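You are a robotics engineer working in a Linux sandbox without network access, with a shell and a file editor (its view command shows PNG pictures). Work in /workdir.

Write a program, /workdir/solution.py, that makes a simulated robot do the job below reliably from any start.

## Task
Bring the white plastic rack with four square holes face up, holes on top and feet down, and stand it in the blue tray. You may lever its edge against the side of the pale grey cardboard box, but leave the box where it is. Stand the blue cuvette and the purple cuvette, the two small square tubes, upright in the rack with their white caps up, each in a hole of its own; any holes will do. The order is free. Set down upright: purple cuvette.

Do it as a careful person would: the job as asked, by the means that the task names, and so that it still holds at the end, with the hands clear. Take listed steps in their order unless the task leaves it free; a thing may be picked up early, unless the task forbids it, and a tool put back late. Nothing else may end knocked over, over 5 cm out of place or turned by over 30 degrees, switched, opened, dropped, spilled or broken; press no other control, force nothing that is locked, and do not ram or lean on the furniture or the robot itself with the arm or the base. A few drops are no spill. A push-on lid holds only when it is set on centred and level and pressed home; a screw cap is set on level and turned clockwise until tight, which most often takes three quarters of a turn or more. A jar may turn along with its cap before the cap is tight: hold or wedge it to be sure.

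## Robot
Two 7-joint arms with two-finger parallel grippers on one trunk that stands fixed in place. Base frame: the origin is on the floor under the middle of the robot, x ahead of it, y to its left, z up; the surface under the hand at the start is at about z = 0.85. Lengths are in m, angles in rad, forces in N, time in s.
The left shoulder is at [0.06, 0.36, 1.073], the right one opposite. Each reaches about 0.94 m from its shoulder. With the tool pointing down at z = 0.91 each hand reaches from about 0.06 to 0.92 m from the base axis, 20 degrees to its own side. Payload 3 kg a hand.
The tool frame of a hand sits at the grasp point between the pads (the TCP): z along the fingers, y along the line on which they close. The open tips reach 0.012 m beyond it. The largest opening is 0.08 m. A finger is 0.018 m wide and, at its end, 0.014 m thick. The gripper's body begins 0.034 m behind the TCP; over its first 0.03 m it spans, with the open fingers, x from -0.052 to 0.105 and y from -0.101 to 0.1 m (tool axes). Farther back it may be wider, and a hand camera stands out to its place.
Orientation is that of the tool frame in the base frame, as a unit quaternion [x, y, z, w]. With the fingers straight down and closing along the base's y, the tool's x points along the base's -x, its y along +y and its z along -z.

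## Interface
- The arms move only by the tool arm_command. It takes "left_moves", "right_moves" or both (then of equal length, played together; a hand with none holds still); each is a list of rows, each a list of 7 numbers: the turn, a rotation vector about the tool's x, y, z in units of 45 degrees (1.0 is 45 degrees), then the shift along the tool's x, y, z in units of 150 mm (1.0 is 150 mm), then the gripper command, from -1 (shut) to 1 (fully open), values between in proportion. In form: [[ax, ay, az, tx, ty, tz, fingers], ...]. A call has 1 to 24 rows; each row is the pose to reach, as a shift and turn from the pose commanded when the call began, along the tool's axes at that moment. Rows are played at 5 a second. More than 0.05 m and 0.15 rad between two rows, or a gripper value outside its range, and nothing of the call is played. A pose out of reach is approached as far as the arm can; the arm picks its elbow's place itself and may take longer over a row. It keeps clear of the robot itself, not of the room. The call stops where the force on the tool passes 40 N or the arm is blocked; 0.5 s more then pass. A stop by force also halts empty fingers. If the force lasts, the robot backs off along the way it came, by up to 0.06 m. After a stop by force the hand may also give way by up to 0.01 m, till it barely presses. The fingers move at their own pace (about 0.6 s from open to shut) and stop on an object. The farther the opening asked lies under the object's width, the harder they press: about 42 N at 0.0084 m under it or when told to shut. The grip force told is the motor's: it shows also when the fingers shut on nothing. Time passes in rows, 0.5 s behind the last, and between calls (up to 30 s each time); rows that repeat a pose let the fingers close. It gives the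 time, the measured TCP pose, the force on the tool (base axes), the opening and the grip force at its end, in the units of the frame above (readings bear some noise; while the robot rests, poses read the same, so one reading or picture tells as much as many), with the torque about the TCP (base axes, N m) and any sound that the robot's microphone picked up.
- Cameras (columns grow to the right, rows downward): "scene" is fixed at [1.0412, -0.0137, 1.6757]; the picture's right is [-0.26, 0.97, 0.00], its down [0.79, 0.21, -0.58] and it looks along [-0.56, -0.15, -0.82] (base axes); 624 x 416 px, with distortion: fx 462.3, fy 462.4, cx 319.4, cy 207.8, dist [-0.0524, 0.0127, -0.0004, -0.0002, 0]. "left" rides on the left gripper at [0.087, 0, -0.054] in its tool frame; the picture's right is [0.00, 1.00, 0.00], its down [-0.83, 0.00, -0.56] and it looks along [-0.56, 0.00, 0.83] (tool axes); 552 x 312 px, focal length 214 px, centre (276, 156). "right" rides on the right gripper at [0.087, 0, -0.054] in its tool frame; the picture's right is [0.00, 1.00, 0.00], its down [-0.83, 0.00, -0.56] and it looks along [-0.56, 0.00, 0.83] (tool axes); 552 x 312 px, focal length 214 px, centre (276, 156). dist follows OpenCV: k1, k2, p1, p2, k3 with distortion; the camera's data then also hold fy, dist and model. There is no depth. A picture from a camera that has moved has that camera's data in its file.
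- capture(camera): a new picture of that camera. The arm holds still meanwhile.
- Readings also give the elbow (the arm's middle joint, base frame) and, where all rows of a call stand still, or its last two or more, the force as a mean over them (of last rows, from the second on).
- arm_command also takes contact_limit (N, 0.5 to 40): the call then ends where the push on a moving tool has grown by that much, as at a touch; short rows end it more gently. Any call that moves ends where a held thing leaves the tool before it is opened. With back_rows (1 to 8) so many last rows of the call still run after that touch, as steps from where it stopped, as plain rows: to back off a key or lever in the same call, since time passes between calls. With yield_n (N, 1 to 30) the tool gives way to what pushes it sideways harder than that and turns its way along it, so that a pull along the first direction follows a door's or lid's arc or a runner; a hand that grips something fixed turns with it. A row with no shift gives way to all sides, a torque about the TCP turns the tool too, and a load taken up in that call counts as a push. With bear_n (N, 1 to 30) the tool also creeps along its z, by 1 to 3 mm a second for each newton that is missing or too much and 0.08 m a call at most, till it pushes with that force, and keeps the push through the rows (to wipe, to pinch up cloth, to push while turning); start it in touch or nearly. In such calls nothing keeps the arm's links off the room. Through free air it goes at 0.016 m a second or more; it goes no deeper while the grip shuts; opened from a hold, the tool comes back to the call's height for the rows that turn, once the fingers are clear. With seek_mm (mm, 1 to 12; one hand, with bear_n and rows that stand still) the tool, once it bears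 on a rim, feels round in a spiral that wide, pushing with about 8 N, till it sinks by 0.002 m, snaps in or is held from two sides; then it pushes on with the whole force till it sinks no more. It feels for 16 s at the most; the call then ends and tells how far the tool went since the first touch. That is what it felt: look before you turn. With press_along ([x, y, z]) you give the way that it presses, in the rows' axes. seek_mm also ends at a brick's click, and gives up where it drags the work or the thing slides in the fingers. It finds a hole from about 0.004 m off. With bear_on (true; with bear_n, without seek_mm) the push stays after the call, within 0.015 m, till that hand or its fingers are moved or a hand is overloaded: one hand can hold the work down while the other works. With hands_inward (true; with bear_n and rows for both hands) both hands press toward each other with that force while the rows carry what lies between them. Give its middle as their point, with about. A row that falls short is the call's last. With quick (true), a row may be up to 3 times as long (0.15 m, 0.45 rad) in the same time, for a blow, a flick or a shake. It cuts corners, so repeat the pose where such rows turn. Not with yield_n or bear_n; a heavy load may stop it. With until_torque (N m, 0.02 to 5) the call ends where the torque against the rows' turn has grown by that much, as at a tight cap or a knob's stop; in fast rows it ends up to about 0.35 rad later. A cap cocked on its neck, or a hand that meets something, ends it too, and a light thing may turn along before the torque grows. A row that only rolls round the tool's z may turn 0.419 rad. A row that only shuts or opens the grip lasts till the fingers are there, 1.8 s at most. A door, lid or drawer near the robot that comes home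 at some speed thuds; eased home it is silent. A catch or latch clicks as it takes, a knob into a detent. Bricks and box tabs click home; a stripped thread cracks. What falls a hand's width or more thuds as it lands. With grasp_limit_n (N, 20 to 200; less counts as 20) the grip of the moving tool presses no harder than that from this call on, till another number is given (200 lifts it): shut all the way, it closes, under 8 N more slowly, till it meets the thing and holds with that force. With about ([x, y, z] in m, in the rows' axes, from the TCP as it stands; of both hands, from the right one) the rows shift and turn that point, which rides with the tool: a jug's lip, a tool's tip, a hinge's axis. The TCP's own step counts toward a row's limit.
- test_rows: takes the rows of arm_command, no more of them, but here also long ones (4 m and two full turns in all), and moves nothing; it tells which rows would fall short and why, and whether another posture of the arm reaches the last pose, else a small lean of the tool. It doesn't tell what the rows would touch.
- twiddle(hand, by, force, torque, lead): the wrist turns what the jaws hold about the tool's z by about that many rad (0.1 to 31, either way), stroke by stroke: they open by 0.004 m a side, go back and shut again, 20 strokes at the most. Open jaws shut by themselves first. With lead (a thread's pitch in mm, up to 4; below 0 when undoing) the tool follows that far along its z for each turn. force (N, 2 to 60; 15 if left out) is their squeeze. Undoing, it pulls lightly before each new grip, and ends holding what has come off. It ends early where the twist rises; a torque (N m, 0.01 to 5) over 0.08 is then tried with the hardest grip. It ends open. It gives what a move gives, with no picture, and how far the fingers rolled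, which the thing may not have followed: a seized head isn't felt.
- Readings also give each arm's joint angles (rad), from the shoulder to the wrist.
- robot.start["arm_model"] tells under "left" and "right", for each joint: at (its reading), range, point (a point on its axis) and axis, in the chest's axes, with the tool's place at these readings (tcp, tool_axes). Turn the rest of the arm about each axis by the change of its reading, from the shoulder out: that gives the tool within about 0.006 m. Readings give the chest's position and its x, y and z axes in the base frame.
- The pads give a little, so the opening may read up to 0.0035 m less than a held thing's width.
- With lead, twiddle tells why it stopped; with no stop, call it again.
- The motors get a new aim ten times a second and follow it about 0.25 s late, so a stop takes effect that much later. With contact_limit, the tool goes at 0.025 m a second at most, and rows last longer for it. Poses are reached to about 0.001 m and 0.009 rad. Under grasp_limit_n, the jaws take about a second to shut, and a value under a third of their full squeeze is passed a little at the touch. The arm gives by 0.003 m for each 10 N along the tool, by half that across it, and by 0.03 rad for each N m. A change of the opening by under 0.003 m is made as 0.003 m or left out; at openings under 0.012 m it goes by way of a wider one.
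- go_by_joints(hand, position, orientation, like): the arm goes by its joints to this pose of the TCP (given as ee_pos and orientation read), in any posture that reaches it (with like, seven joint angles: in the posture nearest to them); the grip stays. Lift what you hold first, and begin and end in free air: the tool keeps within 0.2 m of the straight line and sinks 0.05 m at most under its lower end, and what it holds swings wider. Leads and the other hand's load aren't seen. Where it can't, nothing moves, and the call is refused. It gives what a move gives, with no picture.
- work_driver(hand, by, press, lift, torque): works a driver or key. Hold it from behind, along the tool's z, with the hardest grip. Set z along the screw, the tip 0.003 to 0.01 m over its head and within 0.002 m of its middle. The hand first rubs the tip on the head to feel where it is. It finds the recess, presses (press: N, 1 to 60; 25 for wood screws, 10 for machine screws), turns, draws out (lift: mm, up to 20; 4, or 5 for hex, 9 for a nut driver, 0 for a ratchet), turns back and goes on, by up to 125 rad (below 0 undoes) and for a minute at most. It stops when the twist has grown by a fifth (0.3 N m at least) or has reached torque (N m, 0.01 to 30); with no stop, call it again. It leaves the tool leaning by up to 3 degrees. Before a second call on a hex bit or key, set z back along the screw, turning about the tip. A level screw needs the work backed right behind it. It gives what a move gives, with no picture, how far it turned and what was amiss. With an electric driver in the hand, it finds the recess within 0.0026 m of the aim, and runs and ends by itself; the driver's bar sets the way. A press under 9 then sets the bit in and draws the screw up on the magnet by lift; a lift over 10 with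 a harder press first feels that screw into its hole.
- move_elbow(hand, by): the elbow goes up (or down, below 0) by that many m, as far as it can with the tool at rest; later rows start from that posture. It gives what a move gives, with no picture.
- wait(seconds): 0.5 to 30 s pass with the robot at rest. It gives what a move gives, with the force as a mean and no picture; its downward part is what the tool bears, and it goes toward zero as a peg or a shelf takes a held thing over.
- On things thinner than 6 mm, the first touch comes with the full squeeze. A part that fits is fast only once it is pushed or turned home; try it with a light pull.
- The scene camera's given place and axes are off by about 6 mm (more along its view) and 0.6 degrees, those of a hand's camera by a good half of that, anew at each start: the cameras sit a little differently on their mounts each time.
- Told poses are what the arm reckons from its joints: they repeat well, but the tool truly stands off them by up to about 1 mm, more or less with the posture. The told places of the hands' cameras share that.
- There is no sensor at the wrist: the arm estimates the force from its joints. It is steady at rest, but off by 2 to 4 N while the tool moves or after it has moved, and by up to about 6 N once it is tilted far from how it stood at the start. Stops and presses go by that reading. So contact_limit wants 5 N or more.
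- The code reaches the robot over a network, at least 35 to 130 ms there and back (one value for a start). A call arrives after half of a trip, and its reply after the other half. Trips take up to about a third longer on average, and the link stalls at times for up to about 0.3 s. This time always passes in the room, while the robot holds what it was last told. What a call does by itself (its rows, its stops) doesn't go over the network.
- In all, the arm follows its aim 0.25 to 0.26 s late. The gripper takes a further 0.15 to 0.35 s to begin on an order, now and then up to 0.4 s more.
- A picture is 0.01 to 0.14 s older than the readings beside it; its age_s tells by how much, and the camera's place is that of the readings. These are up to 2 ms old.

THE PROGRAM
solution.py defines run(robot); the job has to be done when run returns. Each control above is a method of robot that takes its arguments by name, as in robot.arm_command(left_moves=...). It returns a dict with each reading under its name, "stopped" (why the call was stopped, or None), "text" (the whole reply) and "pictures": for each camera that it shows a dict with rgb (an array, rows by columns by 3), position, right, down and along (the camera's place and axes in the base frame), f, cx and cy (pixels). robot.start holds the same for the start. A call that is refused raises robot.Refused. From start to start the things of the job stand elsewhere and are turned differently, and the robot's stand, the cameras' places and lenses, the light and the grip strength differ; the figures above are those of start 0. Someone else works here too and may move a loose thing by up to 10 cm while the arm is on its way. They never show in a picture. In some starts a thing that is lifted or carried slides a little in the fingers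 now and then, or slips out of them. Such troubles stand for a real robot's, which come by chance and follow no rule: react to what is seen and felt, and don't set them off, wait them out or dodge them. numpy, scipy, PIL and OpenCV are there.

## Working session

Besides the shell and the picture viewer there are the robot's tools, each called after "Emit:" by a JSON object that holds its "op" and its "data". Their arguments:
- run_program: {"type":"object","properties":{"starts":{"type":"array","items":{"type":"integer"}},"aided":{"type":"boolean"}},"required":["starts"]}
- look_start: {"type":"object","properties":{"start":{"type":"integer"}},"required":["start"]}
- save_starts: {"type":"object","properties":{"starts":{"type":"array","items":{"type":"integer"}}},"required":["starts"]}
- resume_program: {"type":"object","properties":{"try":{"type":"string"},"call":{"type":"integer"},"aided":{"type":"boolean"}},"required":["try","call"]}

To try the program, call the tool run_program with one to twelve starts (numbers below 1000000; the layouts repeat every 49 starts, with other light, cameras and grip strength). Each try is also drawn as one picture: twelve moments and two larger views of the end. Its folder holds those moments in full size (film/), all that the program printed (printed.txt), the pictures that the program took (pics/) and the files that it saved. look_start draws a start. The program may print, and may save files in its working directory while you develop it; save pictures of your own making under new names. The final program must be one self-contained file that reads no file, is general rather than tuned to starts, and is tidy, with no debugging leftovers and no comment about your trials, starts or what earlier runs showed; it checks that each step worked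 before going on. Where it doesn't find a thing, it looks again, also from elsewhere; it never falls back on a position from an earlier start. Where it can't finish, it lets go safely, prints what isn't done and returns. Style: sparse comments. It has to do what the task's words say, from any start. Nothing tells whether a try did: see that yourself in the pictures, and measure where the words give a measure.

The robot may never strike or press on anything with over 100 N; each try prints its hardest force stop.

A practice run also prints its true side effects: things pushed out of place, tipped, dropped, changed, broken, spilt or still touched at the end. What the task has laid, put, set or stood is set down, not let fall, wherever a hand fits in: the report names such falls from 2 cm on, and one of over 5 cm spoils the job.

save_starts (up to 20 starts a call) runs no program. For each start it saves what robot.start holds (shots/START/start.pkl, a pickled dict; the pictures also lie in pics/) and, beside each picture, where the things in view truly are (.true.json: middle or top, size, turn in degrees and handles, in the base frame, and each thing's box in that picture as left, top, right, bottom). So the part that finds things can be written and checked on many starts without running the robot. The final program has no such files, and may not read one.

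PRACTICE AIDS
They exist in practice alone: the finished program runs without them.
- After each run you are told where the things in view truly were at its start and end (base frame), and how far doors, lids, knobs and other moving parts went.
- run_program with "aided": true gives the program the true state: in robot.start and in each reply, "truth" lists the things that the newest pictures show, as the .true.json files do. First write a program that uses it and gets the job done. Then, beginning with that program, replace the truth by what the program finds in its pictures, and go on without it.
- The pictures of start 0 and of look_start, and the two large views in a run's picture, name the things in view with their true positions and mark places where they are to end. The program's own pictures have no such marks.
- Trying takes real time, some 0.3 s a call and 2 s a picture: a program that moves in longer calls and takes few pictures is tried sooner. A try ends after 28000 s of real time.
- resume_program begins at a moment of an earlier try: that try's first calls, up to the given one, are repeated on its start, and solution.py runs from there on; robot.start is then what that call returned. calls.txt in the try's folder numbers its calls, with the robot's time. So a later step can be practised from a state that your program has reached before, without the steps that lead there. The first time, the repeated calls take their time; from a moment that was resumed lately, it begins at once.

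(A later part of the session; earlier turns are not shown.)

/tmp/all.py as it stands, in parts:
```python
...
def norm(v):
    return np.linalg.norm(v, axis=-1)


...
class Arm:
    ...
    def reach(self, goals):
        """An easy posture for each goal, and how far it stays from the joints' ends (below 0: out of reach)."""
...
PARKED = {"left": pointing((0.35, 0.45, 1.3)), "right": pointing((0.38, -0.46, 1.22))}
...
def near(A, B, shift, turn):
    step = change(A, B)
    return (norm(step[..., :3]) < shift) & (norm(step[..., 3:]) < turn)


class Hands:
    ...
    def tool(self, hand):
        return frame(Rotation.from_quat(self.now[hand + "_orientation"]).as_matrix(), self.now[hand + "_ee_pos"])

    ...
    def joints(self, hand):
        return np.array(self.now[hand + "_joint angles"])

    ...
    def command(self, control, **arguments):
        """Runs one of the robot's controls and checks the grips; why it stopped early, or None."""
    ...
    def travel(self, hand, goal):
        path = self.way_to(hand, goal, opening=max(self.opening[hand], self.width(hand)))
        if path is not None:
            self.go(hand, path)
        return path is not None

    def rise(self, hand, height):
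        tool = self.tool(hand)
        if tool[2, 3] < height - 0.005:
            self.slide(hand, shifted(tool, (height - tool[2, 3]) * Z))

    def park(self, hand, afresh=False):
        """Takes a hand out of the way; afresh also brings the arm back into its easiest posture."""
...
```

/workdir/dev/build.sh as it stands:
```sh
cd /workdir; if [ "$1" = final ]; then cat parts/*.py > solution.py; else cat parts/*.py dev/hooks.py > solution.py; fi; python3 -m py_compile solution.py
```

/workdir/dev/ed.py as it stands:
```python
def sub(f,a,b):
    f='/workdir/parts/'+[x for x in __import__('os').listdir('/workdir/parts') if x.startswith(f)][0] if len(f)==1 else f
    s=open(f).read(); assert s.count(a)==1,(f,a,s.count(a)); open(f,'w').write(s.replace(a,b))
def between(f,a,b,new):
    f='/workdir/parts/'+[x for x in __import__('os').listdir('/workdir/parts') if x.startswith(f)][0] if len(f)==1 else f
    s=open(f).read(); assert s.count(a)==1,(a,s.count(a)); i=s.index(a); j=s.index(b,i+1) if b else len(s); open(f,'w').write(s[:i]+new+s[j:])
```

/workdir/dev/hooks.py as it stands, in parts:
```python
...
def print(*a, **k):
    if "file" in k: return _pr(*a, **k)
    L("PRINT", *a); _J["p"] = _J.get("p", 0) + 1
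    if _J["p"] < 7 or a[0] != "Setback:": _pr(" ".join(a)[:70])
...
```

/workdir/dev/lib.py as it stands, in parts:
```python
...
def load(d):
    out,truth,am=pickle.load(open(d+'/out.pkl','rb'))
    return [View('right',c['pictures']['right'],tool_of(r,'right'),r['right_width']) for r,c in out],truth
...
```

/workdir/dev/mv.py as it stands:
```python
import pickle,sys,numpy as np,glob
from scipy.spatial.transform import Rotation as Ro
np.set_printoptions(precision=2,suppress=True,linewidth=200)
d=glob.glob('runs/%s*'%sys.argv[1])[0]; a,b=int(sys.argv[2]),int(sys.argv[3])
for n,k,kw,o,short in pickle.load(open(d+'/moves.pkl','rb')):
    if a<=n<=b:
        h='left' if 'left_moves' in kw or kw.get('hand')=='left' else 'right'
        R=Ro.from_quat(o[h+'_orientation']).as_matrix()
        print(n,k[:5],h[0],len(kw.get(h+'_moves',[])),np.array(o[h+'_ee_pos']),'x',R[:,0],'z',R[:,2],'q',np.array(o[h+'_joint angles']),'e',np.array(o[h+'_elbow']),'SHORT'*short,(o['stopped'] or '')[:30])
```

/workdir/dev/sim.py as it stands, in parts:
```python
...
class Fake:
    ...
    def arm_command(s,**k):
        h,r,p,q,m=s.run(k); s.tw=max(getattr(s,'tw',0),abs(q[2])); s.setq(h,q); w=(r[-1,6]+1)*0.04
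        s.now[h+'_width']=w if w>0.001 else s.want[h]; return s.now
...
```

Emit:
{"op": "run_program", "data": {"starts": [110,111,112,113,114,115,116,117,118,119,120,121]}}

```text
start 110: the program ran to its end; ended at 253 s after 172 calls; force stops 1, the hardest at 40 N; side effects: none; picture: runs/026_start110/film.png
truly, at the start (base frame, m): cuvette rack middle [0.694, -0.243, 0.922], turned 180.0 degrees; coupon tray top [0.522, -0.035, 0.854], turned -168.0 degrees; blue cuvette middle [0.51, -0.174, 0.856], turned -180.0 degrees; purple cuvette middle [0.53, -0.294, 0.856], turned -180.0 degrees; prism spectrometer telescope middle [0.731, 0.24, 1.041], turned to 0.0 degrees (shut 0.0, open 70.0); blue specimen tray middle [0.522, -0.035, 0.858], turned -168.0 degrees
truly, at the end (base frame, m): cuvette rack middle [0.508, -0.038, 0.864], turned -168.0 degrees; coupon tray top [0.522, -0.035, 0.854], turned -168.0 degrees; blue cuvette middle [0.524, -0.034, 0.883], turned 102.0 degrees; purple cuvette middle [0.458, -0.049, 0.883], turned 102.0 degrees
truly, parts that move: prism spectrometer telescope turns from 0 (shut) to 70 (open) degrees: 0 at the start, 0 to 0 on the way, 0 at the end
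Done: the rack stands in the tray with both cuvettes in it.

start 111: the program ran to its end; ended at 442 s after 283 calls; force stops 0; side effects: none; picture: runs/026_start111/film.png
truly, at the start (base frame, m): cuvette rack middle [0.649, -0.275, 0.929], turned 128.0 degrees; coupon tray top [0.557, -0.11, 0.854], turned -87.0 degrees; blue cuvette middle [0.46, -0.174, 0.856], turned 180.0 degrees; purple cuvette middle [0.48, -0.294, 0.856], turned 180.0 degrees; prism spectrometer telescope middle [0.681, 0.24, 1.041], turned to 0.0 degrees (shut 0.0, open 70.0); blue specimen tray middle [0.557, -0.11, 0.858], turned -87.0 degrees; spectrometer cover middle [0.806, 0.247, 0.997], its own corners [[1.005, 0.501, 0.906], [0.616, 0.335, 0.854], [0.517, 0.064, 0.85], [1.1, 0.165, 0.85]], 42% lying open; box of spare lamps middle [0.751, -0.25, 0.91], turned -90.0 degrees
truly, at the end (base frame, m): cuvette rack middle [0.556, -0.093, 0.864], turned -87.0 degrees; coupon tray top [0.557, -0.11, 0.854], turned -87.0 degrees; blue cuvette middle [0.557, -0.109, 0.883], turned 3.0 degrees; purple cuvette middle [0.553, -0.042, 0.883], turned -86.0 degrees
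truly, parts that move: prism spectrometer telescope turns from 0 (shut) to 70 (open) degrees: 0 at the start, 0 to 0 on the way, 0 at the end; corner counter second cupboard door turns from 0 (shut) to 105 (open) degrees: 0 at the start, 0 to 0 on the way, 0 at the end
Setback: the purple has left the fingers
Setback: the purple has left the fingers
Done: the rack stands in the tray with both cuvettes in it.

start 112: the program ran to its end; ended at 326 s after 215 calls; force stops 0; side effects: none; picture: runs/026_start112/film.png
truly, at the start (base frame, m): cuvette rack middle [0.648, -0.2, 0.923], turned 180.0 degrees; coupon tray top [0.662, -0.008, 0.854], turned 6.0 degrees; blue cuvette middle [0.46, -0.124, 0.856], turned -180.0 degrees; purple cuvette middle [0.48, -0.244, 0.856], turned -180.0 degrees; prism spectrometer telescope middle [0.681, 0.29, 1.041], turned to 0.0 degrees (shut 0.0, open 70.0); blue specimen tray middle [0.662, -0.008, 0.858], turned 6.0 degrees; box of spare lamps middle [0.75, -0.2, 0.91], turned -90.0 degrees; spectrometer cover middle [0.805, 0.297, 0.997], its own corners [[1.004, 0.551, 0.906], [0.616, 0.385, 0.854], [0.517, 0.115, 0.85], [1.1, 0.215, 0.85]], 42% lying open
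truly, at the end (base frame, m): cuvette rack middle [0.645, 0.006, 0.864], turned 7.0 degrees; coupon tray top [0.662, -0.008, 0.854], turned 6.0 degrees; blue cuvette middle [0.594, 0.0, 0.883], turned 96.0 degrees; purple cuvette middle [0.66, 0.008, 0.883], turned 97.0 degrees; prism spectrometer telescope middle [0.681, 0.29, 1.041], turned to 0.0 degrees (shut 0.0, open 70.0)
truly, parts that move: prism spectrometer telescope turns from 0 (shut) to 70 (open) degrees: 0 at the start, 0 to 0 on the way, 0 at the end
Done: the rack stands in the tray with both cuvettes in it.

start 113: the program ran to its end; ended at 357 s after 257 calls; force stops 0; side effects: none; picture: runs/026_start113/film.png
truly, at the start (base frame, m): cuvette rack middle [0.594, -0.193, 0.922], turned 180.0 degrees; coupon tray top [0.576, 0.031, 0.854], turned 177.0 degrees; blue cuvette middle [0.41, -0.124, 0.856], turned -180.0 degrees; purple cuvette middle [0.43, -0.244, 0.856], turned -180.0 degrees; prism spectrometer telescope middle [0.631, 0.29, 1.041], turned to 0.0 degrees (shut 0.0, open 70.0); spectrometer cover middle [0.755, 0.297, 0.997], its own corners [[0.955, 0.551, 0.906], [0.566, 0.385, 0.854], [0.467, 0.115, 0.85], [1.05, 0.215, 0.85]], 42% lying open; blue specimen tray middle [0.576, 0.031, 0.858], turned 177.0 degrees; box of spare lamps middle [0.701, -0.2, 0.91], turned -90.0 degrees; prism spectrometer middle [0.868, 0.305, 0.99], turned -180.0 degrees
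truly, at the end (base frame, m): cuvette rack middle [0.591, 0.015, 0.864], turned 177.0 degrees; coupon tray top [0.576, 0.031, 0.854], turned 177.0 degrees; blue cuvette middle [0.541, 0.019, 0.883], turned -3.0 degrees; purple cuvette middle [0.608, 0.014, 0.883], turned -3.0 degrees; prism spectrometer telescope middle [0.631, 0.29, 1.041], turned to 0.0 degrees (shut 0.0, open 70.0)
truly, parts that move: prism spectrometer telescope turns from 0 (shut) to 70 (open) degrees: 0 at the start, 0 to 0 on the way, 0 at the end; first corner wall socket switch turns from -7 (shut) to 7 (open) degrees: -7 at the start, -7 to -7 on the way, -7 at the end; corner counter second cupboard door turns from 0 (shut) to 105 (open) degrees: 0 at the start, 0 to 0 on the way, 0 at the end
Setback: the rack has left the fingers
Setback: the purple has left the fingers
Done: the rack stands in the tray with both cuvettes in it.

start 114: the program ran to its end; ended at 307 s after 230 calls; force stops 0; side effects: none; picture: runs/026_start114/film.png
truly, at the start (base frame, m): cuvette rack middle [0.748, -0.2, 0.923], turned 180.0 degrees; coupon tray top [0.819, -0.002, 0.854], turned 9.0 degrees; blue cuvette middle [0.56, -0.124, 0.856], turned -180.0 degrees; purple cuvette middle [0.58, -0.244, 0.856], turned -180.0 degrees
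truly, at the end (base frame, m): cuvette rack middle [0.802, 0.01, 0.864], turned 10.0 degrees; coupon tray top [0.819, -0.002, 0.854], turned 9.0 degrees; blue cuvette middle [0.752, 0.001, 0.883], turned -80.0 degrees; purple cuvette middle [0.786, 0.008, 0.883], turned 9.0 degrees; cream dust cover middle [0.172, -0.684, 0.919], its own corners [[0.414, -0.49, 0.845], [-0.073, -0.497, 0.839], [-0.038, -0.911, 0.868], [0.38, -0.896, 0.85]], 54% lying open
truly, parts that move: prism spectrometer telescope turns from 0 (shut) to 70 (open) degrees: 0 at the start, 0 to 0 on the way, 0 at the end; corner counter second cupboard door turns from 0 (shut) to 105 (open) degrees: 0 at the start, 0 to 0 on the way, 0 at the end
Setback: the fingers did not close squarely on the blue
Done: the rack stands in the tray with both cuvettes in it.

start 115: the program ran to its end; ended at 364 s after 255 calls; force stops 0; side effects: none; picture: runs/026_start115/film.png
truly, at the start (base frame, m): cuvette rack middle [0.698, -0.25, 0.923], turned 180.0 degrees; coupon tray top [0.615, -0.063, 0.854], turned -91.0 degrees; blue cuvette middle [0.51, -0.174, 0.856], turned -180.0 degrees; purple cuvette middle [0.53, -0.294, 0.856], turned -180.0 degrees; prism spectrometer telescope middle [0.731, 0.24, 1.041], turned to 0.0 degrees (shut 0.0, open 70.0); blue specimen tray middle [0.615, -0.063, 0.858], turned -91.0 degrees; spectrometer cover middle [0.855, 0.247, 0.997], its own corners [[1.054, 0.501, 0.906], [0.666, 0.335, 0.854], [0.567, 0.065, 0.85], [1.15, 0.165, 0.85]], 42% lying open
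truly, at the end (base frame, m): cuvette rack middle [0.614, -0.063, 0.864], turned -91.0 degrees; coupon tray top [0.615, -0.063, 0.854], turned -91.0 degrees; blue cuvette middle [0.616, -0.046, 0.883], turned 89.0 degrees; purple cuvette middle [0.614, -0.114, 0.883], turned 89.0 degrees
truly, parts that move: prism spectrometer telescope turns from 0 (shut) to 70 (open) degrees: 0 at the start, 0 to 0 on the way, 0 at the end
Setback: the blue has left the fingers
Setback: the blue is not seen where it was
Done: the rack stands in the tray with both cuvettes in it.

start 116: the program ran to its end; ended at 274 s after 190 calls; force stops 0; side effects: none; picture: runs/026_start116/film.png
truly, at the start (base frame, m): cuvette rack middle [0.698, -0.2, 0.923], turned 180.0 degrees; coupon tray top [0.662, -0.007, 0.854], turned 7.0 degrees; blue cuvette middle [0.51, -0.124, 0.856], turned 180.0 degrees; purple cuvette middle [0.53, -0.244, 0.856], turned 180.0 degrees; prism spectrometer telescope middle [0.731, 0.29, 1.041], turned to 0.0 degrees (shut 0.0, open 70.0); spectrometer cover middle [0.856, 0.297, 0.997], its own corners [[1.055, 0.551, 0.906], [0.666, 0.385, 0.854], [0.567, 0.114, 0.85], [1.15, 0.215, 0.85]], 42% lying open; blue specimen tray middle [0.662, -0.007, 0.858], turned 7.0 degrees; prism spectrometer middle [0.968, 0.305, 0.99], turned 180.0 degrees; box of spare lamps middle [0.8, -0.2, 0.91], turned -90.0 degrees
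truly, at the end (base frame, m): cuvette rack middle [0.663, -0.007, 0.864], turned 7.0 degrees; coupon tray top [0.662, -0.007, 0.854], turned 7.0 degrees; blue cuvette middle [0.612, -0.014, 0.883], turned 98.0 degrees; purple cuvette middle [0.679, -0.005, 0.883], turned 7.0 degrees
truly, parts that move: prism spectrometer telescope turns from 0 (shut) to 70 (open) degrees: 0 at the start, 0 to 0 on the way, 0 at the end
Done: the rack stands in the tray with both cuvettes in it.

start 117: the program ran to its end; ended at 445 s after 293 calls; force stops 0; side effects: none; picture: runs/026_start117/film.png
truly, at the start (base frame, m): cuvette rack middle [0.698, -0.2, 0.923], turned 180.0 degrees; coupon tray top [0.658, 0.009, 0.854], turned 173.0 degrees; blue cuvette middle [0.51, -0.124, 0.856], turned -180.0 degrees; purple cuvette middle [0.53, -0.244, 0.856], turned -180.0 degrees; prism spectrometer telescope middle [0.731, 0.29, 1.041], turned to 0.0 degrees (shut 0.0, open 70.0); blue specimen tray middle [0.658, 0.009, 0.858], turned 173.0 degrees; box of spare lamps middle [0.8, -0.2, 0.91], turned -90.0 degrees
truly, at the end (base frame, m): cuvette rack middle [0.656, -0.006, 0.864], turned -7.0 degrees; coupon tray top [0.658, 0.009, 0.854], turned 173.0 degrees; blue cuvette middle [0.606, 0.002, 0.883], turned 83.0 degrees; purple cuvette middle [0.674, -0.008, 0.883], turned 173.0 degrees
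truly, parts that move: prism spectrometer telescope turns from 0 (shut) to 70 (open) degrees: 0 at the start, 0 to 0 on the way, 0 at the end; corner counter second cupboard door turns from 0 (shut) to 105 (open) degrees: 0 at the start, 0 to 0 on the way, 0 at the end
Setback: the fingers did not close squarely on the blue
Setback: the purple has left the fingers
Setback: the purple is not seen where it was
Setback: the purple has left the fingers
Done: the rack stands in the tray with both cuvettes in it.

start 118: the program ran to its end; ended at 273 s after 196 calls; force stops 0; side effects: none; picture: runs/026_start118/film.png
truly, at the start (base frame, m): cuvette rack middle [0.697, -0.25, 0.923], turned 180.0 degrees; coupon tray top [0.597, -0.034, 0.854], turned 173.0 degrees; blue cuvette middle [0.51, -0.174, 0.856], turned 180.0 degrees; purple cuvette middle [0.53, -0.294, 0.856], turned 180.0 degrees; prism spectrometer telescope middle [0.731, 0.24, 1.041], turned to 0.0 degrees (shut 0.0, open 70.0); blue specimen tray middle [0.597, -0.034, 0.858], turned 173.0 degrees
truly, at the end (base frame, m): cuvette rack middle [0.597, -0.034, 0.864], turned 173.0 degrees; coupon tray top [0.597, -0.034, 0.854], turned 173.0 degrees; blue cuvette middle [0.58, -0.032, 0.883], turned 173.0 degrees; purple cuvette middle [0.646, -0.04, 0.883], turned 173.0 degrees
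truly, parts that move: prism spectrometer telescope turns from 0 (shut) to 70 (open) degrees: 0 at the start, 0 to 0 on the way, 0 at the end; corner counter second cupboard door turns from 0 (shut) to 105 (open) degrees: 0 at the start, 0 to 0 on the way, 0 at the end
Setback: the purple is not seen where it was
Setback: the robot refuses a move: it found no way there; nothing move
Done: the rack stands in the tray with both cuvettes in it.

start 119: the program ran to its end; ended at 270 s after 201 calls; force stops 0; side effects: none; picture: runs/026_start119/film.png
truly, at the start (base frame, m): cuvette rack middle [0.698, -0.2, 0.923], turned 180.0 degrees; coupon tray top [0.615, -0.025, 0.854], turned 84.0 degrees; blue cuvette middle [0.51, -0.124, 0.856], turned 180.0 degrees; purple cuvette middle [0.53, -0.244, 0.856], turned 180.0 degrees; prism spectrometer telescope middle [0.731, 0.29, 1.041], turned to 0.0 degrees (shut 0.0, open 70.0); blue specimen tray middle [0.615, -0.025, 0.858], turned 84.0 degrees
truly, at the end (base frame, m): cuvette rack middle [0.616, -0.026, 0.864], turned 84.0 degrees; coupon tray top [0.615, -0.025, 0.854], turned 84.0 degrees; blue cuvette middle [0.614, -0.042, 0.883], turned 83.0 degrees; purple cuvette middle [0.622, 0.026, 0.883], turned -96.0 degrees
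truly, parts that move: prism spectrometer telescope turns from 0 (shut) to 70 (open) degrees: 0 at the start, 0 to 0 on the way, 0 at the end; corner counter second cupboard door turns from 0 (shut) to 105 (open) degrees: 0 at the start, 0 to 0 on the way, 0 at the end
Setback: the purple has left the fingers
Setback: the purple has left the fingers
Done: the rack stands in the tray with both cuvettes in it.

start 120: the program ran to its end; ended at 239 s after 169 calls; force stops 0; side effects: none; picture: runs/026_start120/film.png
truly, at the start (base frame, m): cuvette rack middle [0.598, -0.2, 0.923], turned 180.0 degrees; coupon tray top [0.446, 0.0, 0.854], turned -2.0 degrees; blue cuvette middle [0.41, -0.124, 0.856], turned -180.0 degrees; purple cuvette middle [0.43, -0.244, 0.856], turned -180.0 degrees; prism spectrometer telescope middle [0.631, 0.29, 1.041], turned to 0.0 degrees (shut 0.0, open 70.0); spectrometer cover middle [0.755, 0.297, 0.997], its own corners [[0.954, 0.551, 0.906], [0.566, 0.385, 0.854], [0.467, 0.115, 0.85], [1.05, 0.215, 0.85]], 42% lying open; box of spare lamps middle [0.7, -0.2, 0.91], turned -90.0 degrees; blue specimen tray middle [0.446, 0.0, 0.858], turned -2.0 degrees; prism spectrometer middle [0.868, 0.305, 0.99], turned -180.0 degrees
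truly, at the end (base frame, m): cuvette rack middle [0.445, 0.0, 0.864], turned 178.0 degrees; coupon tray top [0.446, 0.0, 0.854], turned -2.0 degrees; blue cuvette middle [0.496, -0.002, 0.883], turned 88.0 degrees; purple cuvette middle [0.395, 0.002, 0.883], turned 88.0 degrees; prism spectrometer telescope middle [0.631, 0.29, 1.041], turned to 0.0 degrees (shut 0.0, open 70.0)
truly, parts that move: prism spectrometer telescope turns from 0 (shut) to 70 (open) degrees: 0 at the start, 0 to 0 on the way, 0 at the end
Done: the rack stands in the tray with both cuvettes in it.

start 121: the program ran to its end; ended at 316 s after 216 calls; force stops 0; side effects: none; picture: runs/026_start121/film.png
truly, at the start (base frame, m): cuvette rack middle [0.631, -0.18, 0.937], turned -166.0 degrees; coupon tray top [0.576, -0.114, 0.854], turned -88.0 degrees; blue cuvette middle [0.46, -0.124, 0.856], turned -180.0 degrees; purple cuvette middle [0.48, -0.244, 0.856], turned -180.0 degrees; prism spectrometer telescope middle [0.681, 0.29, 1.041], turned to 0.0 degrees (shut 0.0, open 70.0); blue specimen tray middle [0.576, -0.114, 0.858], turned -88.0 degrees; box of spare lamps middle [0.751, -0.2, 0.91], turned -90.0 degrees; spectrometer cover middle [0.805, 0.297, 0.997], its own corners [[1.004, 0.551, 0.906], [0.616, 0.385, 0.854], [0.517, 0.115, 0.85], [1.1, 0.215, 0.85]], 42% lying open
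truly, at the end (base frame, m): cuvette rack middle [0.561, -0.1, 0.864], turned -88.0 degrees; coupon tray top [0.576, -0.114, 0.854], turned -88.0 degrees; blue cuvette middle [0.563, -0.151, 0.883], turned 3.0 degrees; purple cuvette middle [0.559, -0.048, 0.883], turned 2.0 degrees; prism spectrometer telescope middle [0.681, 0.29, 1.041], turned to 0.0 degrees (shut 0.0, open 70.0)
truly, parts that move: prism spectrometer telescope turns from 0 (shut) to 70 (open) degrees: 0 at the start, 0 to 0 on the way, 0 at the end
Done: the rack stands in the tray with both cuvettes in it.
```

```bash
cd /workdir; grep -l leant runs/026*/log.txt; grep -B5 -A3 "passed its limit" runs/026_start110/log.txt | sed "s/(the readings.*//" | cut -c1-260; echo; grep -B8 -A8 REFUSED runs/026_start118/log.txt | cut -c1-240
```

```text
 105.0 c074    move_elbow right {} z1.2200 e1.28 w0.0502 0.0 [-0.4, 0.8, 0.8] []
 106.3 c075    go_by_joints right {} z1.2203 e1.37 w0.0502 0.1 [-0.5, -0.3, -0.5] []
 111.3 c076 plan_pick right blue at (571.6 -190.2 876.1|x 0.00 0.00 1.00 z -0.89 0.46 0.00) tool (571.6 -190.2 885.1|x -0.46 -0.89 0.00 z -0.00 -0.00 -1.00) grip (-0.0 0.0 9.0|x -0.00 -0.00 -1.00 z 0.00 1.00 -0.00) open 0.031 
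 115.0 c078 refit blue d[-0.3 -0.3  0. ] r[-0.  -0.  -1.6] q0.94/52 
 116.0 c080    arm_command right {'contact_limit': 9} z0.8854 e1.36 w0.0304 0.2 [1.2, -0.2, 1.1] []
 120.3 c083    arm_command right {'grasp_limit_n': 28} z0.8846 e1.36 w0.0120 25.4 [0.7, -0.6, 0.7] ['stops so far: 1, the hardest at 40 N', 'stopped in row 1 (right hand): the force on the tool passed its limit at 40 N 
 121.5 c084    arm_command right {'grasp_limit_n': 28} z0.8846 e1.36 w0.0120 25.3 [1.1, 0.2, 1.6] ['stops so far: 1, the hardest at 40 N']
 123.3 c085    arm_command right {} z0.9194 e1.37 w0.0120 24.9 [-0.4, -0.9, 0.4] ['stops so far: 1, the hardest at 40 N']
 124.8 c086 in_hand blue (-0.3 0.1 8.3|x -0.01 -0.00 -1.00 z -0.00 1.00 -0.00) d[-0.1  0.1 -0.2] r[-0.1  0.8  0. ] q0.92/88 

 139.5 c100 identify 3v missing [] box:0.93/42 tray:0.99/286 purple:0.77/10 rack:0.91/347 blue:0.80/118 undone ['purple'] 
 139.5 c101 plan_pick right purple at (530.0 -294.2 856.4|x -0.01 1.00 0.00 z 0.00 -0.00 1.00) tool (529.8 -272.1 865.9|x -0.01 0.91 -0.42 z 0.00 -0.42 -0.91) grip (-16.1 0.0 17.9|x 0.91 0.00 -0.42 z -0.42 0.00 -0.91) open 0.031 
 148.4 c105    move_elbow right {} z0.9161 e1.28 w0.0308 0.1 [0.7, 0.1, 1.0] []
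 149.6 c106 refit purple d[-0.6  0.  -0. ] r[-0.   0.   1.2] q0.03/52 
 149.6 c106 seek purple 1v (443.3 -280.2 856.3|x -0.12 0.99 0.00 z 0.00 -0.00 1.00) q0.70/60 
 149.6 c106 PRINT Setback: the purple is not seen where it was
 161.8 c118 seek purple 3v (443.9 -280.1 856.3|x -0.11 0.99 0.00 z 0.00 -0.00 1.00) q0.95/172 
 161.8 c118 identify 3v missing [] box:0.97/92 tray:0.96/160 purple:0.95/172 rack:0.79/199 blue:0.85/47 undone ['purple'] 
 166.8 c121 REFUSED go_by_joints it found no way there; nothing moved
 166.8 c121 PRINT Setback: the robot refuses a move: it found no way there; nothing moved
 181.2 c136 identify 4v missing [] box:0.99/313 tray:0.98/408 purple:0.93/224 rack:0.93/502 blue:0.70/168 undone ['purple'] 
 181.2 c137 plan_pick right purple at (443.9 -279.9 856.3|x -0.12 0.99 0.00 z 0.00 -0.00 1.00) tool (441.2 -257.9 865.9|x -0.11 0.90 -0.42 z 0.05 -0.42 -0.91) grip (-16.0 0.0 18.0|x 0.91 0.00 -0.42 z -0.42 0.00 -0.91) open 0.031 
 193.3 c141 refit purple d[ 0.5 -1.3 -0. ] r[0.  0.  0.6] q0.58/52 
 193.3 c141 seek purple 1v (444.5 -281.2 856.4|x -0.13 0.99 0.00 z -0.00 -0.00 1.00) q0.58/52 
 194.5 c143    arm_command right {'contact_limit': 9} z0.8654 e1.35 w0.0312 0.0 [0.2, 0.9, 0.8] []
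 198.3 c145    arm_command right {'grasp_limit_n': 28} z0.8655 e1.34 w0.0124 19.9 [1.1, -0.8, 0.6] []
 201.7 c147 in_hand purple (-16.3 -0.7 17.7|x 0.90 -0.00 -0.43 z -0.43 0.00 -0.90) d[ 0.  -0.7 -0.1] r[-0.   0.4 -0.2] q0.66/73 
```

```bash
cd /workdir; python3 - <<'E'
import pickle,glob,numpy as np
from scipy.spatial.transform import Rotation as Ro
np.set_printoptions(precision=1,suppress=True,linewidth=200)
rows=[]
for d in sorted(glob.glob('runs/02[3-6]*')):
    try: M=pickle.load(open(d+'/moves.pkl','rb'))
    except Exception: continue
    for a,b,c in zip(M,M[1:],M[2:]):
        if b[2].get('grasp_limit_n')==28 and 'grasp_limit_n' not in a[2] and 'right_moves' in b[2] and b[3]['right_width']>0.005:
            R=Ro.from_quat(b[3]['right_orientation']).as_matrix()
            if b[3]['right_ee_pos'][2]>0.875:
                df=np.array(b[3]['right_ft_force'])-a[3]['right_ft_force']; dp=1000*(np.array(b[3]['right_ee_pos'])-a[3]['right_ee_pos'])
                rows.append((d[5:],b[0],round(np.degrees(np.arccos(-R[2,2]))),R.T@df,R.T@dp,b[3]['right_width'],b[3]['right_finger_force'],bool(b[3]['stopped'])))
print(len(rows))
rows.sort(key=lambda r:-np.linalg.norm(r[3])-100*r[-1])
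for r in rows[:14]: print(*r)
print(np.percentile([np.linalg.norm(r[3]) for r in rows],[50,75,90]))
E
```

```text
71
025_start107 150 0 [0.4 0.8 1.2] [ 0.  -0.  -0.5] 0.0119 19.9 True
026_start110 83 0 [ 0.3 -0.9  0.9] [ 0.   0.1 -0.1] 0.012 25.4 True
026_start115 134 0 [-0.1 -1.  -3.5] [ 0.2  0.1 -2.2] 0.0119 26.4 False
026_start114 109 0 [ 0. -2.  1.] [ 0.1 -0.2  0.1] 0.012 26.5 False
025_start99 251 0 [-0.3  0.1 -1.6] [ 0.2 -0.2 -0. ] 0.012 27.1 False
026_start112 120 0 [1.5 0.2 0.3] [ 0.1  0.  -0.4] 0.0121 25.3 False
023_start12 158 0 [ 1.3 -0.4  0.7] [0.1 0.  0. ] 0.0119 21.8 False
023_start12 96 0 [-0.4  0.7  1.1] [ 0.4 -0.2  0.1] 0.0119 21.5 False
023_start38 105 0 [ 0.9 -0.9 -0.5] [ 0.   0.1 -0.1] 0.0121 28.4 False
026_start117 259 0 [ 0.2 -1.3 -0.2] [0.  0.  0.1] 0.012 25.4 False
025_start109 177 0 [ 0.7 -0.8  0.7] [-0.1 -0.1  0.2] 0.0119 24.5 False
023_start16 165 15 [ 0.2 -0.9  0.8] [ 0.8  0.4 -0.1] 0.0122 30.1 False
023_start34 79 0 [ 0.2  0.9 -0.8] [ 0.  -0.1 -0.1] 0.012 30.4 False
025_start103 141 0 [ 0.3  0.9 -0.6] [ 0.6 -0.1 -0.1] 0.012 22.7 False
[0.4 0.9 1.4]
```

```bash
cd /workdir; cat > solution.py <<'E'
import numpy as np
def run(robot):
    def go(y, opening, n=1, z=0.0, **k):
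        return robot.arm_command(right_moves=[[0,0,0,0,y/0.15,z/0.15,opening/0.04-1]]*n, **k)
    z0 = robot.start["right_ee_pos"][2]
    for variant in "ABC":
        out = []
        for i, y in enumerate([0.5,-0.5,1,-1,1.5,-1.5,2,-2,3,-3]*2):
            o = go(y/1000, 0.031, 2)
            o = go(0, 0.031, 2, z=o["right_ee_pos"][2]-z0)
            before = o
            if variant == "B": go(0, 0.0155, 4)
            o = go(0, 0, 4, grasp_limit_n=20 if variant == "C" else 28)
            stop = o["stopped"]
            if stop: o = go(0, 0, 4)
            out.append("%g:%s%.0f/%.1f" % (y, "STOP" if stop else "", np.linalg.norm(np.array(o["right_ft_force"])-before["right_ft_force"]), 1000*(o["right_ee_pos"][2]-before["right_ee_pos"][2])))
            if not 0.011 < o["right_width"] < 0.0135: print(variant, *out, "lost", o["right_width"]); return
            go(0, 0.016, 4); go(0, 0.031, 4)
        print(variant, *out)
E
```

```text
(no output)
```

Emit:
{"op": "resume_program", "data": {"try": "026_start110", "call": 82}}

```text
start 110: the program ran to its end; ended at 596 s after 320 calls; force stops 0; side effects: none; picture: runs/027_start110/film.png
truly, at the start (base frame, m): cuvette rack middle [0.694, -0.243, 0.922], turned 180.0 degrees; coupon tray top [0.522, -0.035, 0.854], turned -168.0 degrees; blue cuvette middle [0.51, -0.174, 0.856], turned -180.0 degrees; purple cuvette middle [0.53, -0.294, 0.856], turned -180.0 degrees; prism spectrometer telescope middle [0.731, 0.24, 1.041], turned to 0.0 degrees (shut 0.0, open 70.0); blue specimen tray middle [0.522, -0.035, 0.858], turned -168.0 degrees
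truly, at the end (base frame, m): cuvette rack middle [0.508, -0.038, 0.864], turned -168.0 degrees; coupon tray top [0.522, -0.035, 0.854], turned -168.0 degrees; blue cuvette middle [0.565, -0.201, 0.876], turned 57.0 degrees; purple cuvette middle [0.53, -0.294, 0.856], turned -180.0 degrees; blue specimen tray middle [0.522, -0.035, 0.858], turned -168.0 degrees; box of spare lamps middle [0.801, -0.25, 0.91], turned -90.0 degrees
truly, parts that move: prism spectrometer telescope turns from 0 (shut) to 70 (open) degrees: 0 at the start, 0 to 0 on the way, 0 at the end
A 0.5:1/0.2 -0.5:1/-0.1 1:0/0.0 -1:0/0.0 1.5:0/0.0 -1.5:1/0.0 2:0/0.0 -2:0/0.0 3:1/0.0 -3:1/0.1 0.5:1/0.3 -0.5:0/0.0 1:0/0.0 -1:1/0.1 1.5:0/0.0 -1.5:1/0.2 2:0/0.0 -2:2/0.4 3:0/0.0 -3:2/0.9
B 0.5:0/0.0 -0.5:1/0.2 1:0/0.0 -1:2/0.2 1.5:0/0.0 -1.5:0/0.0 2:1/-1.0 -2:0/0.0 3:0/0.0 -3:2/-0.5 0.5:0/0.0 -0.5:0/0.0 1:2/0.0 -1:1/0.3 1.5:1/0.1 -1.5:1/0.0 2:0/0.0 -2:0/0.1 3:0/0.0 -3:0/0.0
C 0.5:1/-0.4 -0.5:0/0.0 1:0/0.0 -1:0/0.0 1.5:1/0.3 -1.5:0/-0.1 2:2/0.8 -2:0/0.2 3:0/0.1 -3:2/0.8 0.5:3/0.3 -0.5:1/0.1 1:0/0.3 -1:0/0.0 1.5:1/0.2 -1.5:2/0.2 2:0/0.1 -2:1/0.0 3:0/0.2 -3:1/1.3
```

```bash
cd /workdir; python3 dev/mv.py 026_start118 116 124 | cut -c1-200; python3 - <<'E'
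exec(open('dev/ed.py').read())
between('f','    def park(self',None,'''    def park(self, hand, afresh=False):
        """Takes a hand out of the way; afresh also brings the arm back into its easiest posture, if it can."""
        goal = PARKED[hand]
        parked = near(self.tool(hand), goal, 0.02, 0.05) or self.travel(hand, goal)
        if not parked:
            self.rise(hand, 1.25)
        easy = self.arms[hand].reach(goal[None])[0][0]
        if not parked or afresh and np.abs(easy - self.joints(hand)).max() > 0.3:
            try:
                self.command(self.robot.go_by_joints, hand=hand, position=goal[:3, 3].tolist(), like=easy.tolist(),
                             orientation=Rotation.from_matrix(goal[:3, :3]).as_quat().tolist())
            except Setback as setback:
                if not parked or isinstance(setback, Slip):
                    raise
''')
E
sh dev/build.sh; grep -v "\[\]$" runs/026_start113/log.txt | grep -B6 -A8 "rack has left" | cut -c1-220
```

```text
117 arm_c r 9 [ 0.57 -0.35  0.98] x [ 0.57 -0.82 -0.01] z [-0.    0.01 -1.  ] q [ 2.25 -0.   -2.23  2.32  0.    0.82 -2.16] e [ 0.14 -0.36  1.39]  
120 arm_c r 17 [ 0.38 -0.46  1.22] x [-1.    0.   -0.01] z [ 0.01  0.   -1.  ] q [ 2.02  0.87 -2.62  2.32  0.4   1.62 -0.74] e [ 0.01 -0.17  1.33]  
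123 arm_c r 9 [ 0.47 -0.17  1.2 ] x [-1.  0. -0.] z [ 0.   -0.01 -1.  ] q [ 2.09  0.94 -2.15  2.04  0.74  1.7  -0.21] e [ 0.01 -0.13  1.3 ]  
  18.3 c016 seek blue 4v (409.0 -124.1 856.4|x 0.00 1.00 0.00 z 0.00 -0.00 1.00) q0.94/224 
  18.3 c016 identify 4v missing [] box:0.98/376 tray:0.99/377 rack:0.86/416 purple:0.96/224 blue:0.94/224 undone ['rack', 'purple', 'blue'] [6.4s]
  32.5 c023 calibrate [ 0.3  1.7 -2.9 -4.3 -6.9  0.8] [-0.6 -1.4  0.5  2.   1.6  4.6] 
  32.5 c024 plan_pick right rack at (594.5 -193.1 922.3|x 0.46 -0.00 0.89 z -0.89 0.01 0.46) tool (588.6 -193.0 926.0|x 0.54 -0.00 0.84 z 0.84 -0.01 -0.54) grip (0.0 0.0 7.0|x 1.00 -0.00 -0.09 z -0.09 0.00 -1.00) open 0.
  39.5 c027 refit rack d[-0.7  0.1 -0.2] r[0.1 0.6 0.5] q0.87/130 
  44.9 c031    arm_command right {} z0.9615 e1.38 w0.0217 0.1 [-2.2, -0.6, 0.9] ['stopped in row 5 (right hand): the held thing left the tool; the commanded pose is now the measured one']
  46.5 c031 PRINT Setback: the rack has left the fingers
  54.0 c036 way_to NONE (581.3 -259.6 980.0|x -0.09 -1.00 0.00 z 0.00 0.00 -1.00) q[-0.3 -0.1  0.6  2.4  0.1  0.8 -0.2] 
  56.8 c039 way_to NONE (642.4 -231.6 980.0|x 0.82 -0.58 0.00 z 0.00 0.00 -1.00) q[-0.3 -0.1  0.4  2.2  0.   1.  -1.4] 
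  59.2 c042 seek rack 3v (597.6 -192.3 923.2|x 0.44 -0.00 0.90 z -0.90 -0.02 0.44) q0.85/258 [2.1s]
  59.2 c042 identify 3v missing [] box:0.95/198 tray:0.98/157 purple:0.96/113 blue:0.93/139 rack:0.85/258 undone ['rack', 'purple', 'blue'] [2.2s]
  59.2 c043 plan_pick right rack at (597.6 -192.3 923.2|x 0.44 -0.00 0.90 z -0.90 -0.02 0.44) tool (599.1 -192.5 942.1|x 0.52 0.00 0.86 z 0.86 0.02 -0.52) grip (-16.9 0.0 8.5|x 1.00 0.00 -0.09 z -0.09 0.00 -1.00) open 0.
  65.0 c045 refit rack d[-0.5  0.  -0.5] r[-0.4  0.1 -0.9] q0.84/132 
  73.5 c052 in_hand rack (-17.8 0.4 8.8|x 1.00 -0.00 -0.09 z -0.09 -0.00 -1.00) d[-0.3  0.4 -0.2] r[-0.2 -0.  -0.2] q0.63/81 [1.5s]
  73.5 c053 plan_place right tray (590.0 16.6 864.0|x 1.00 -0.06 -0.00 z 0.00 0.00 1.00) tool (608.5 15.8 906.2|x 0.99 -0.06 -0.09 z -0.09 0.01 -1.00) top 1.047 
```

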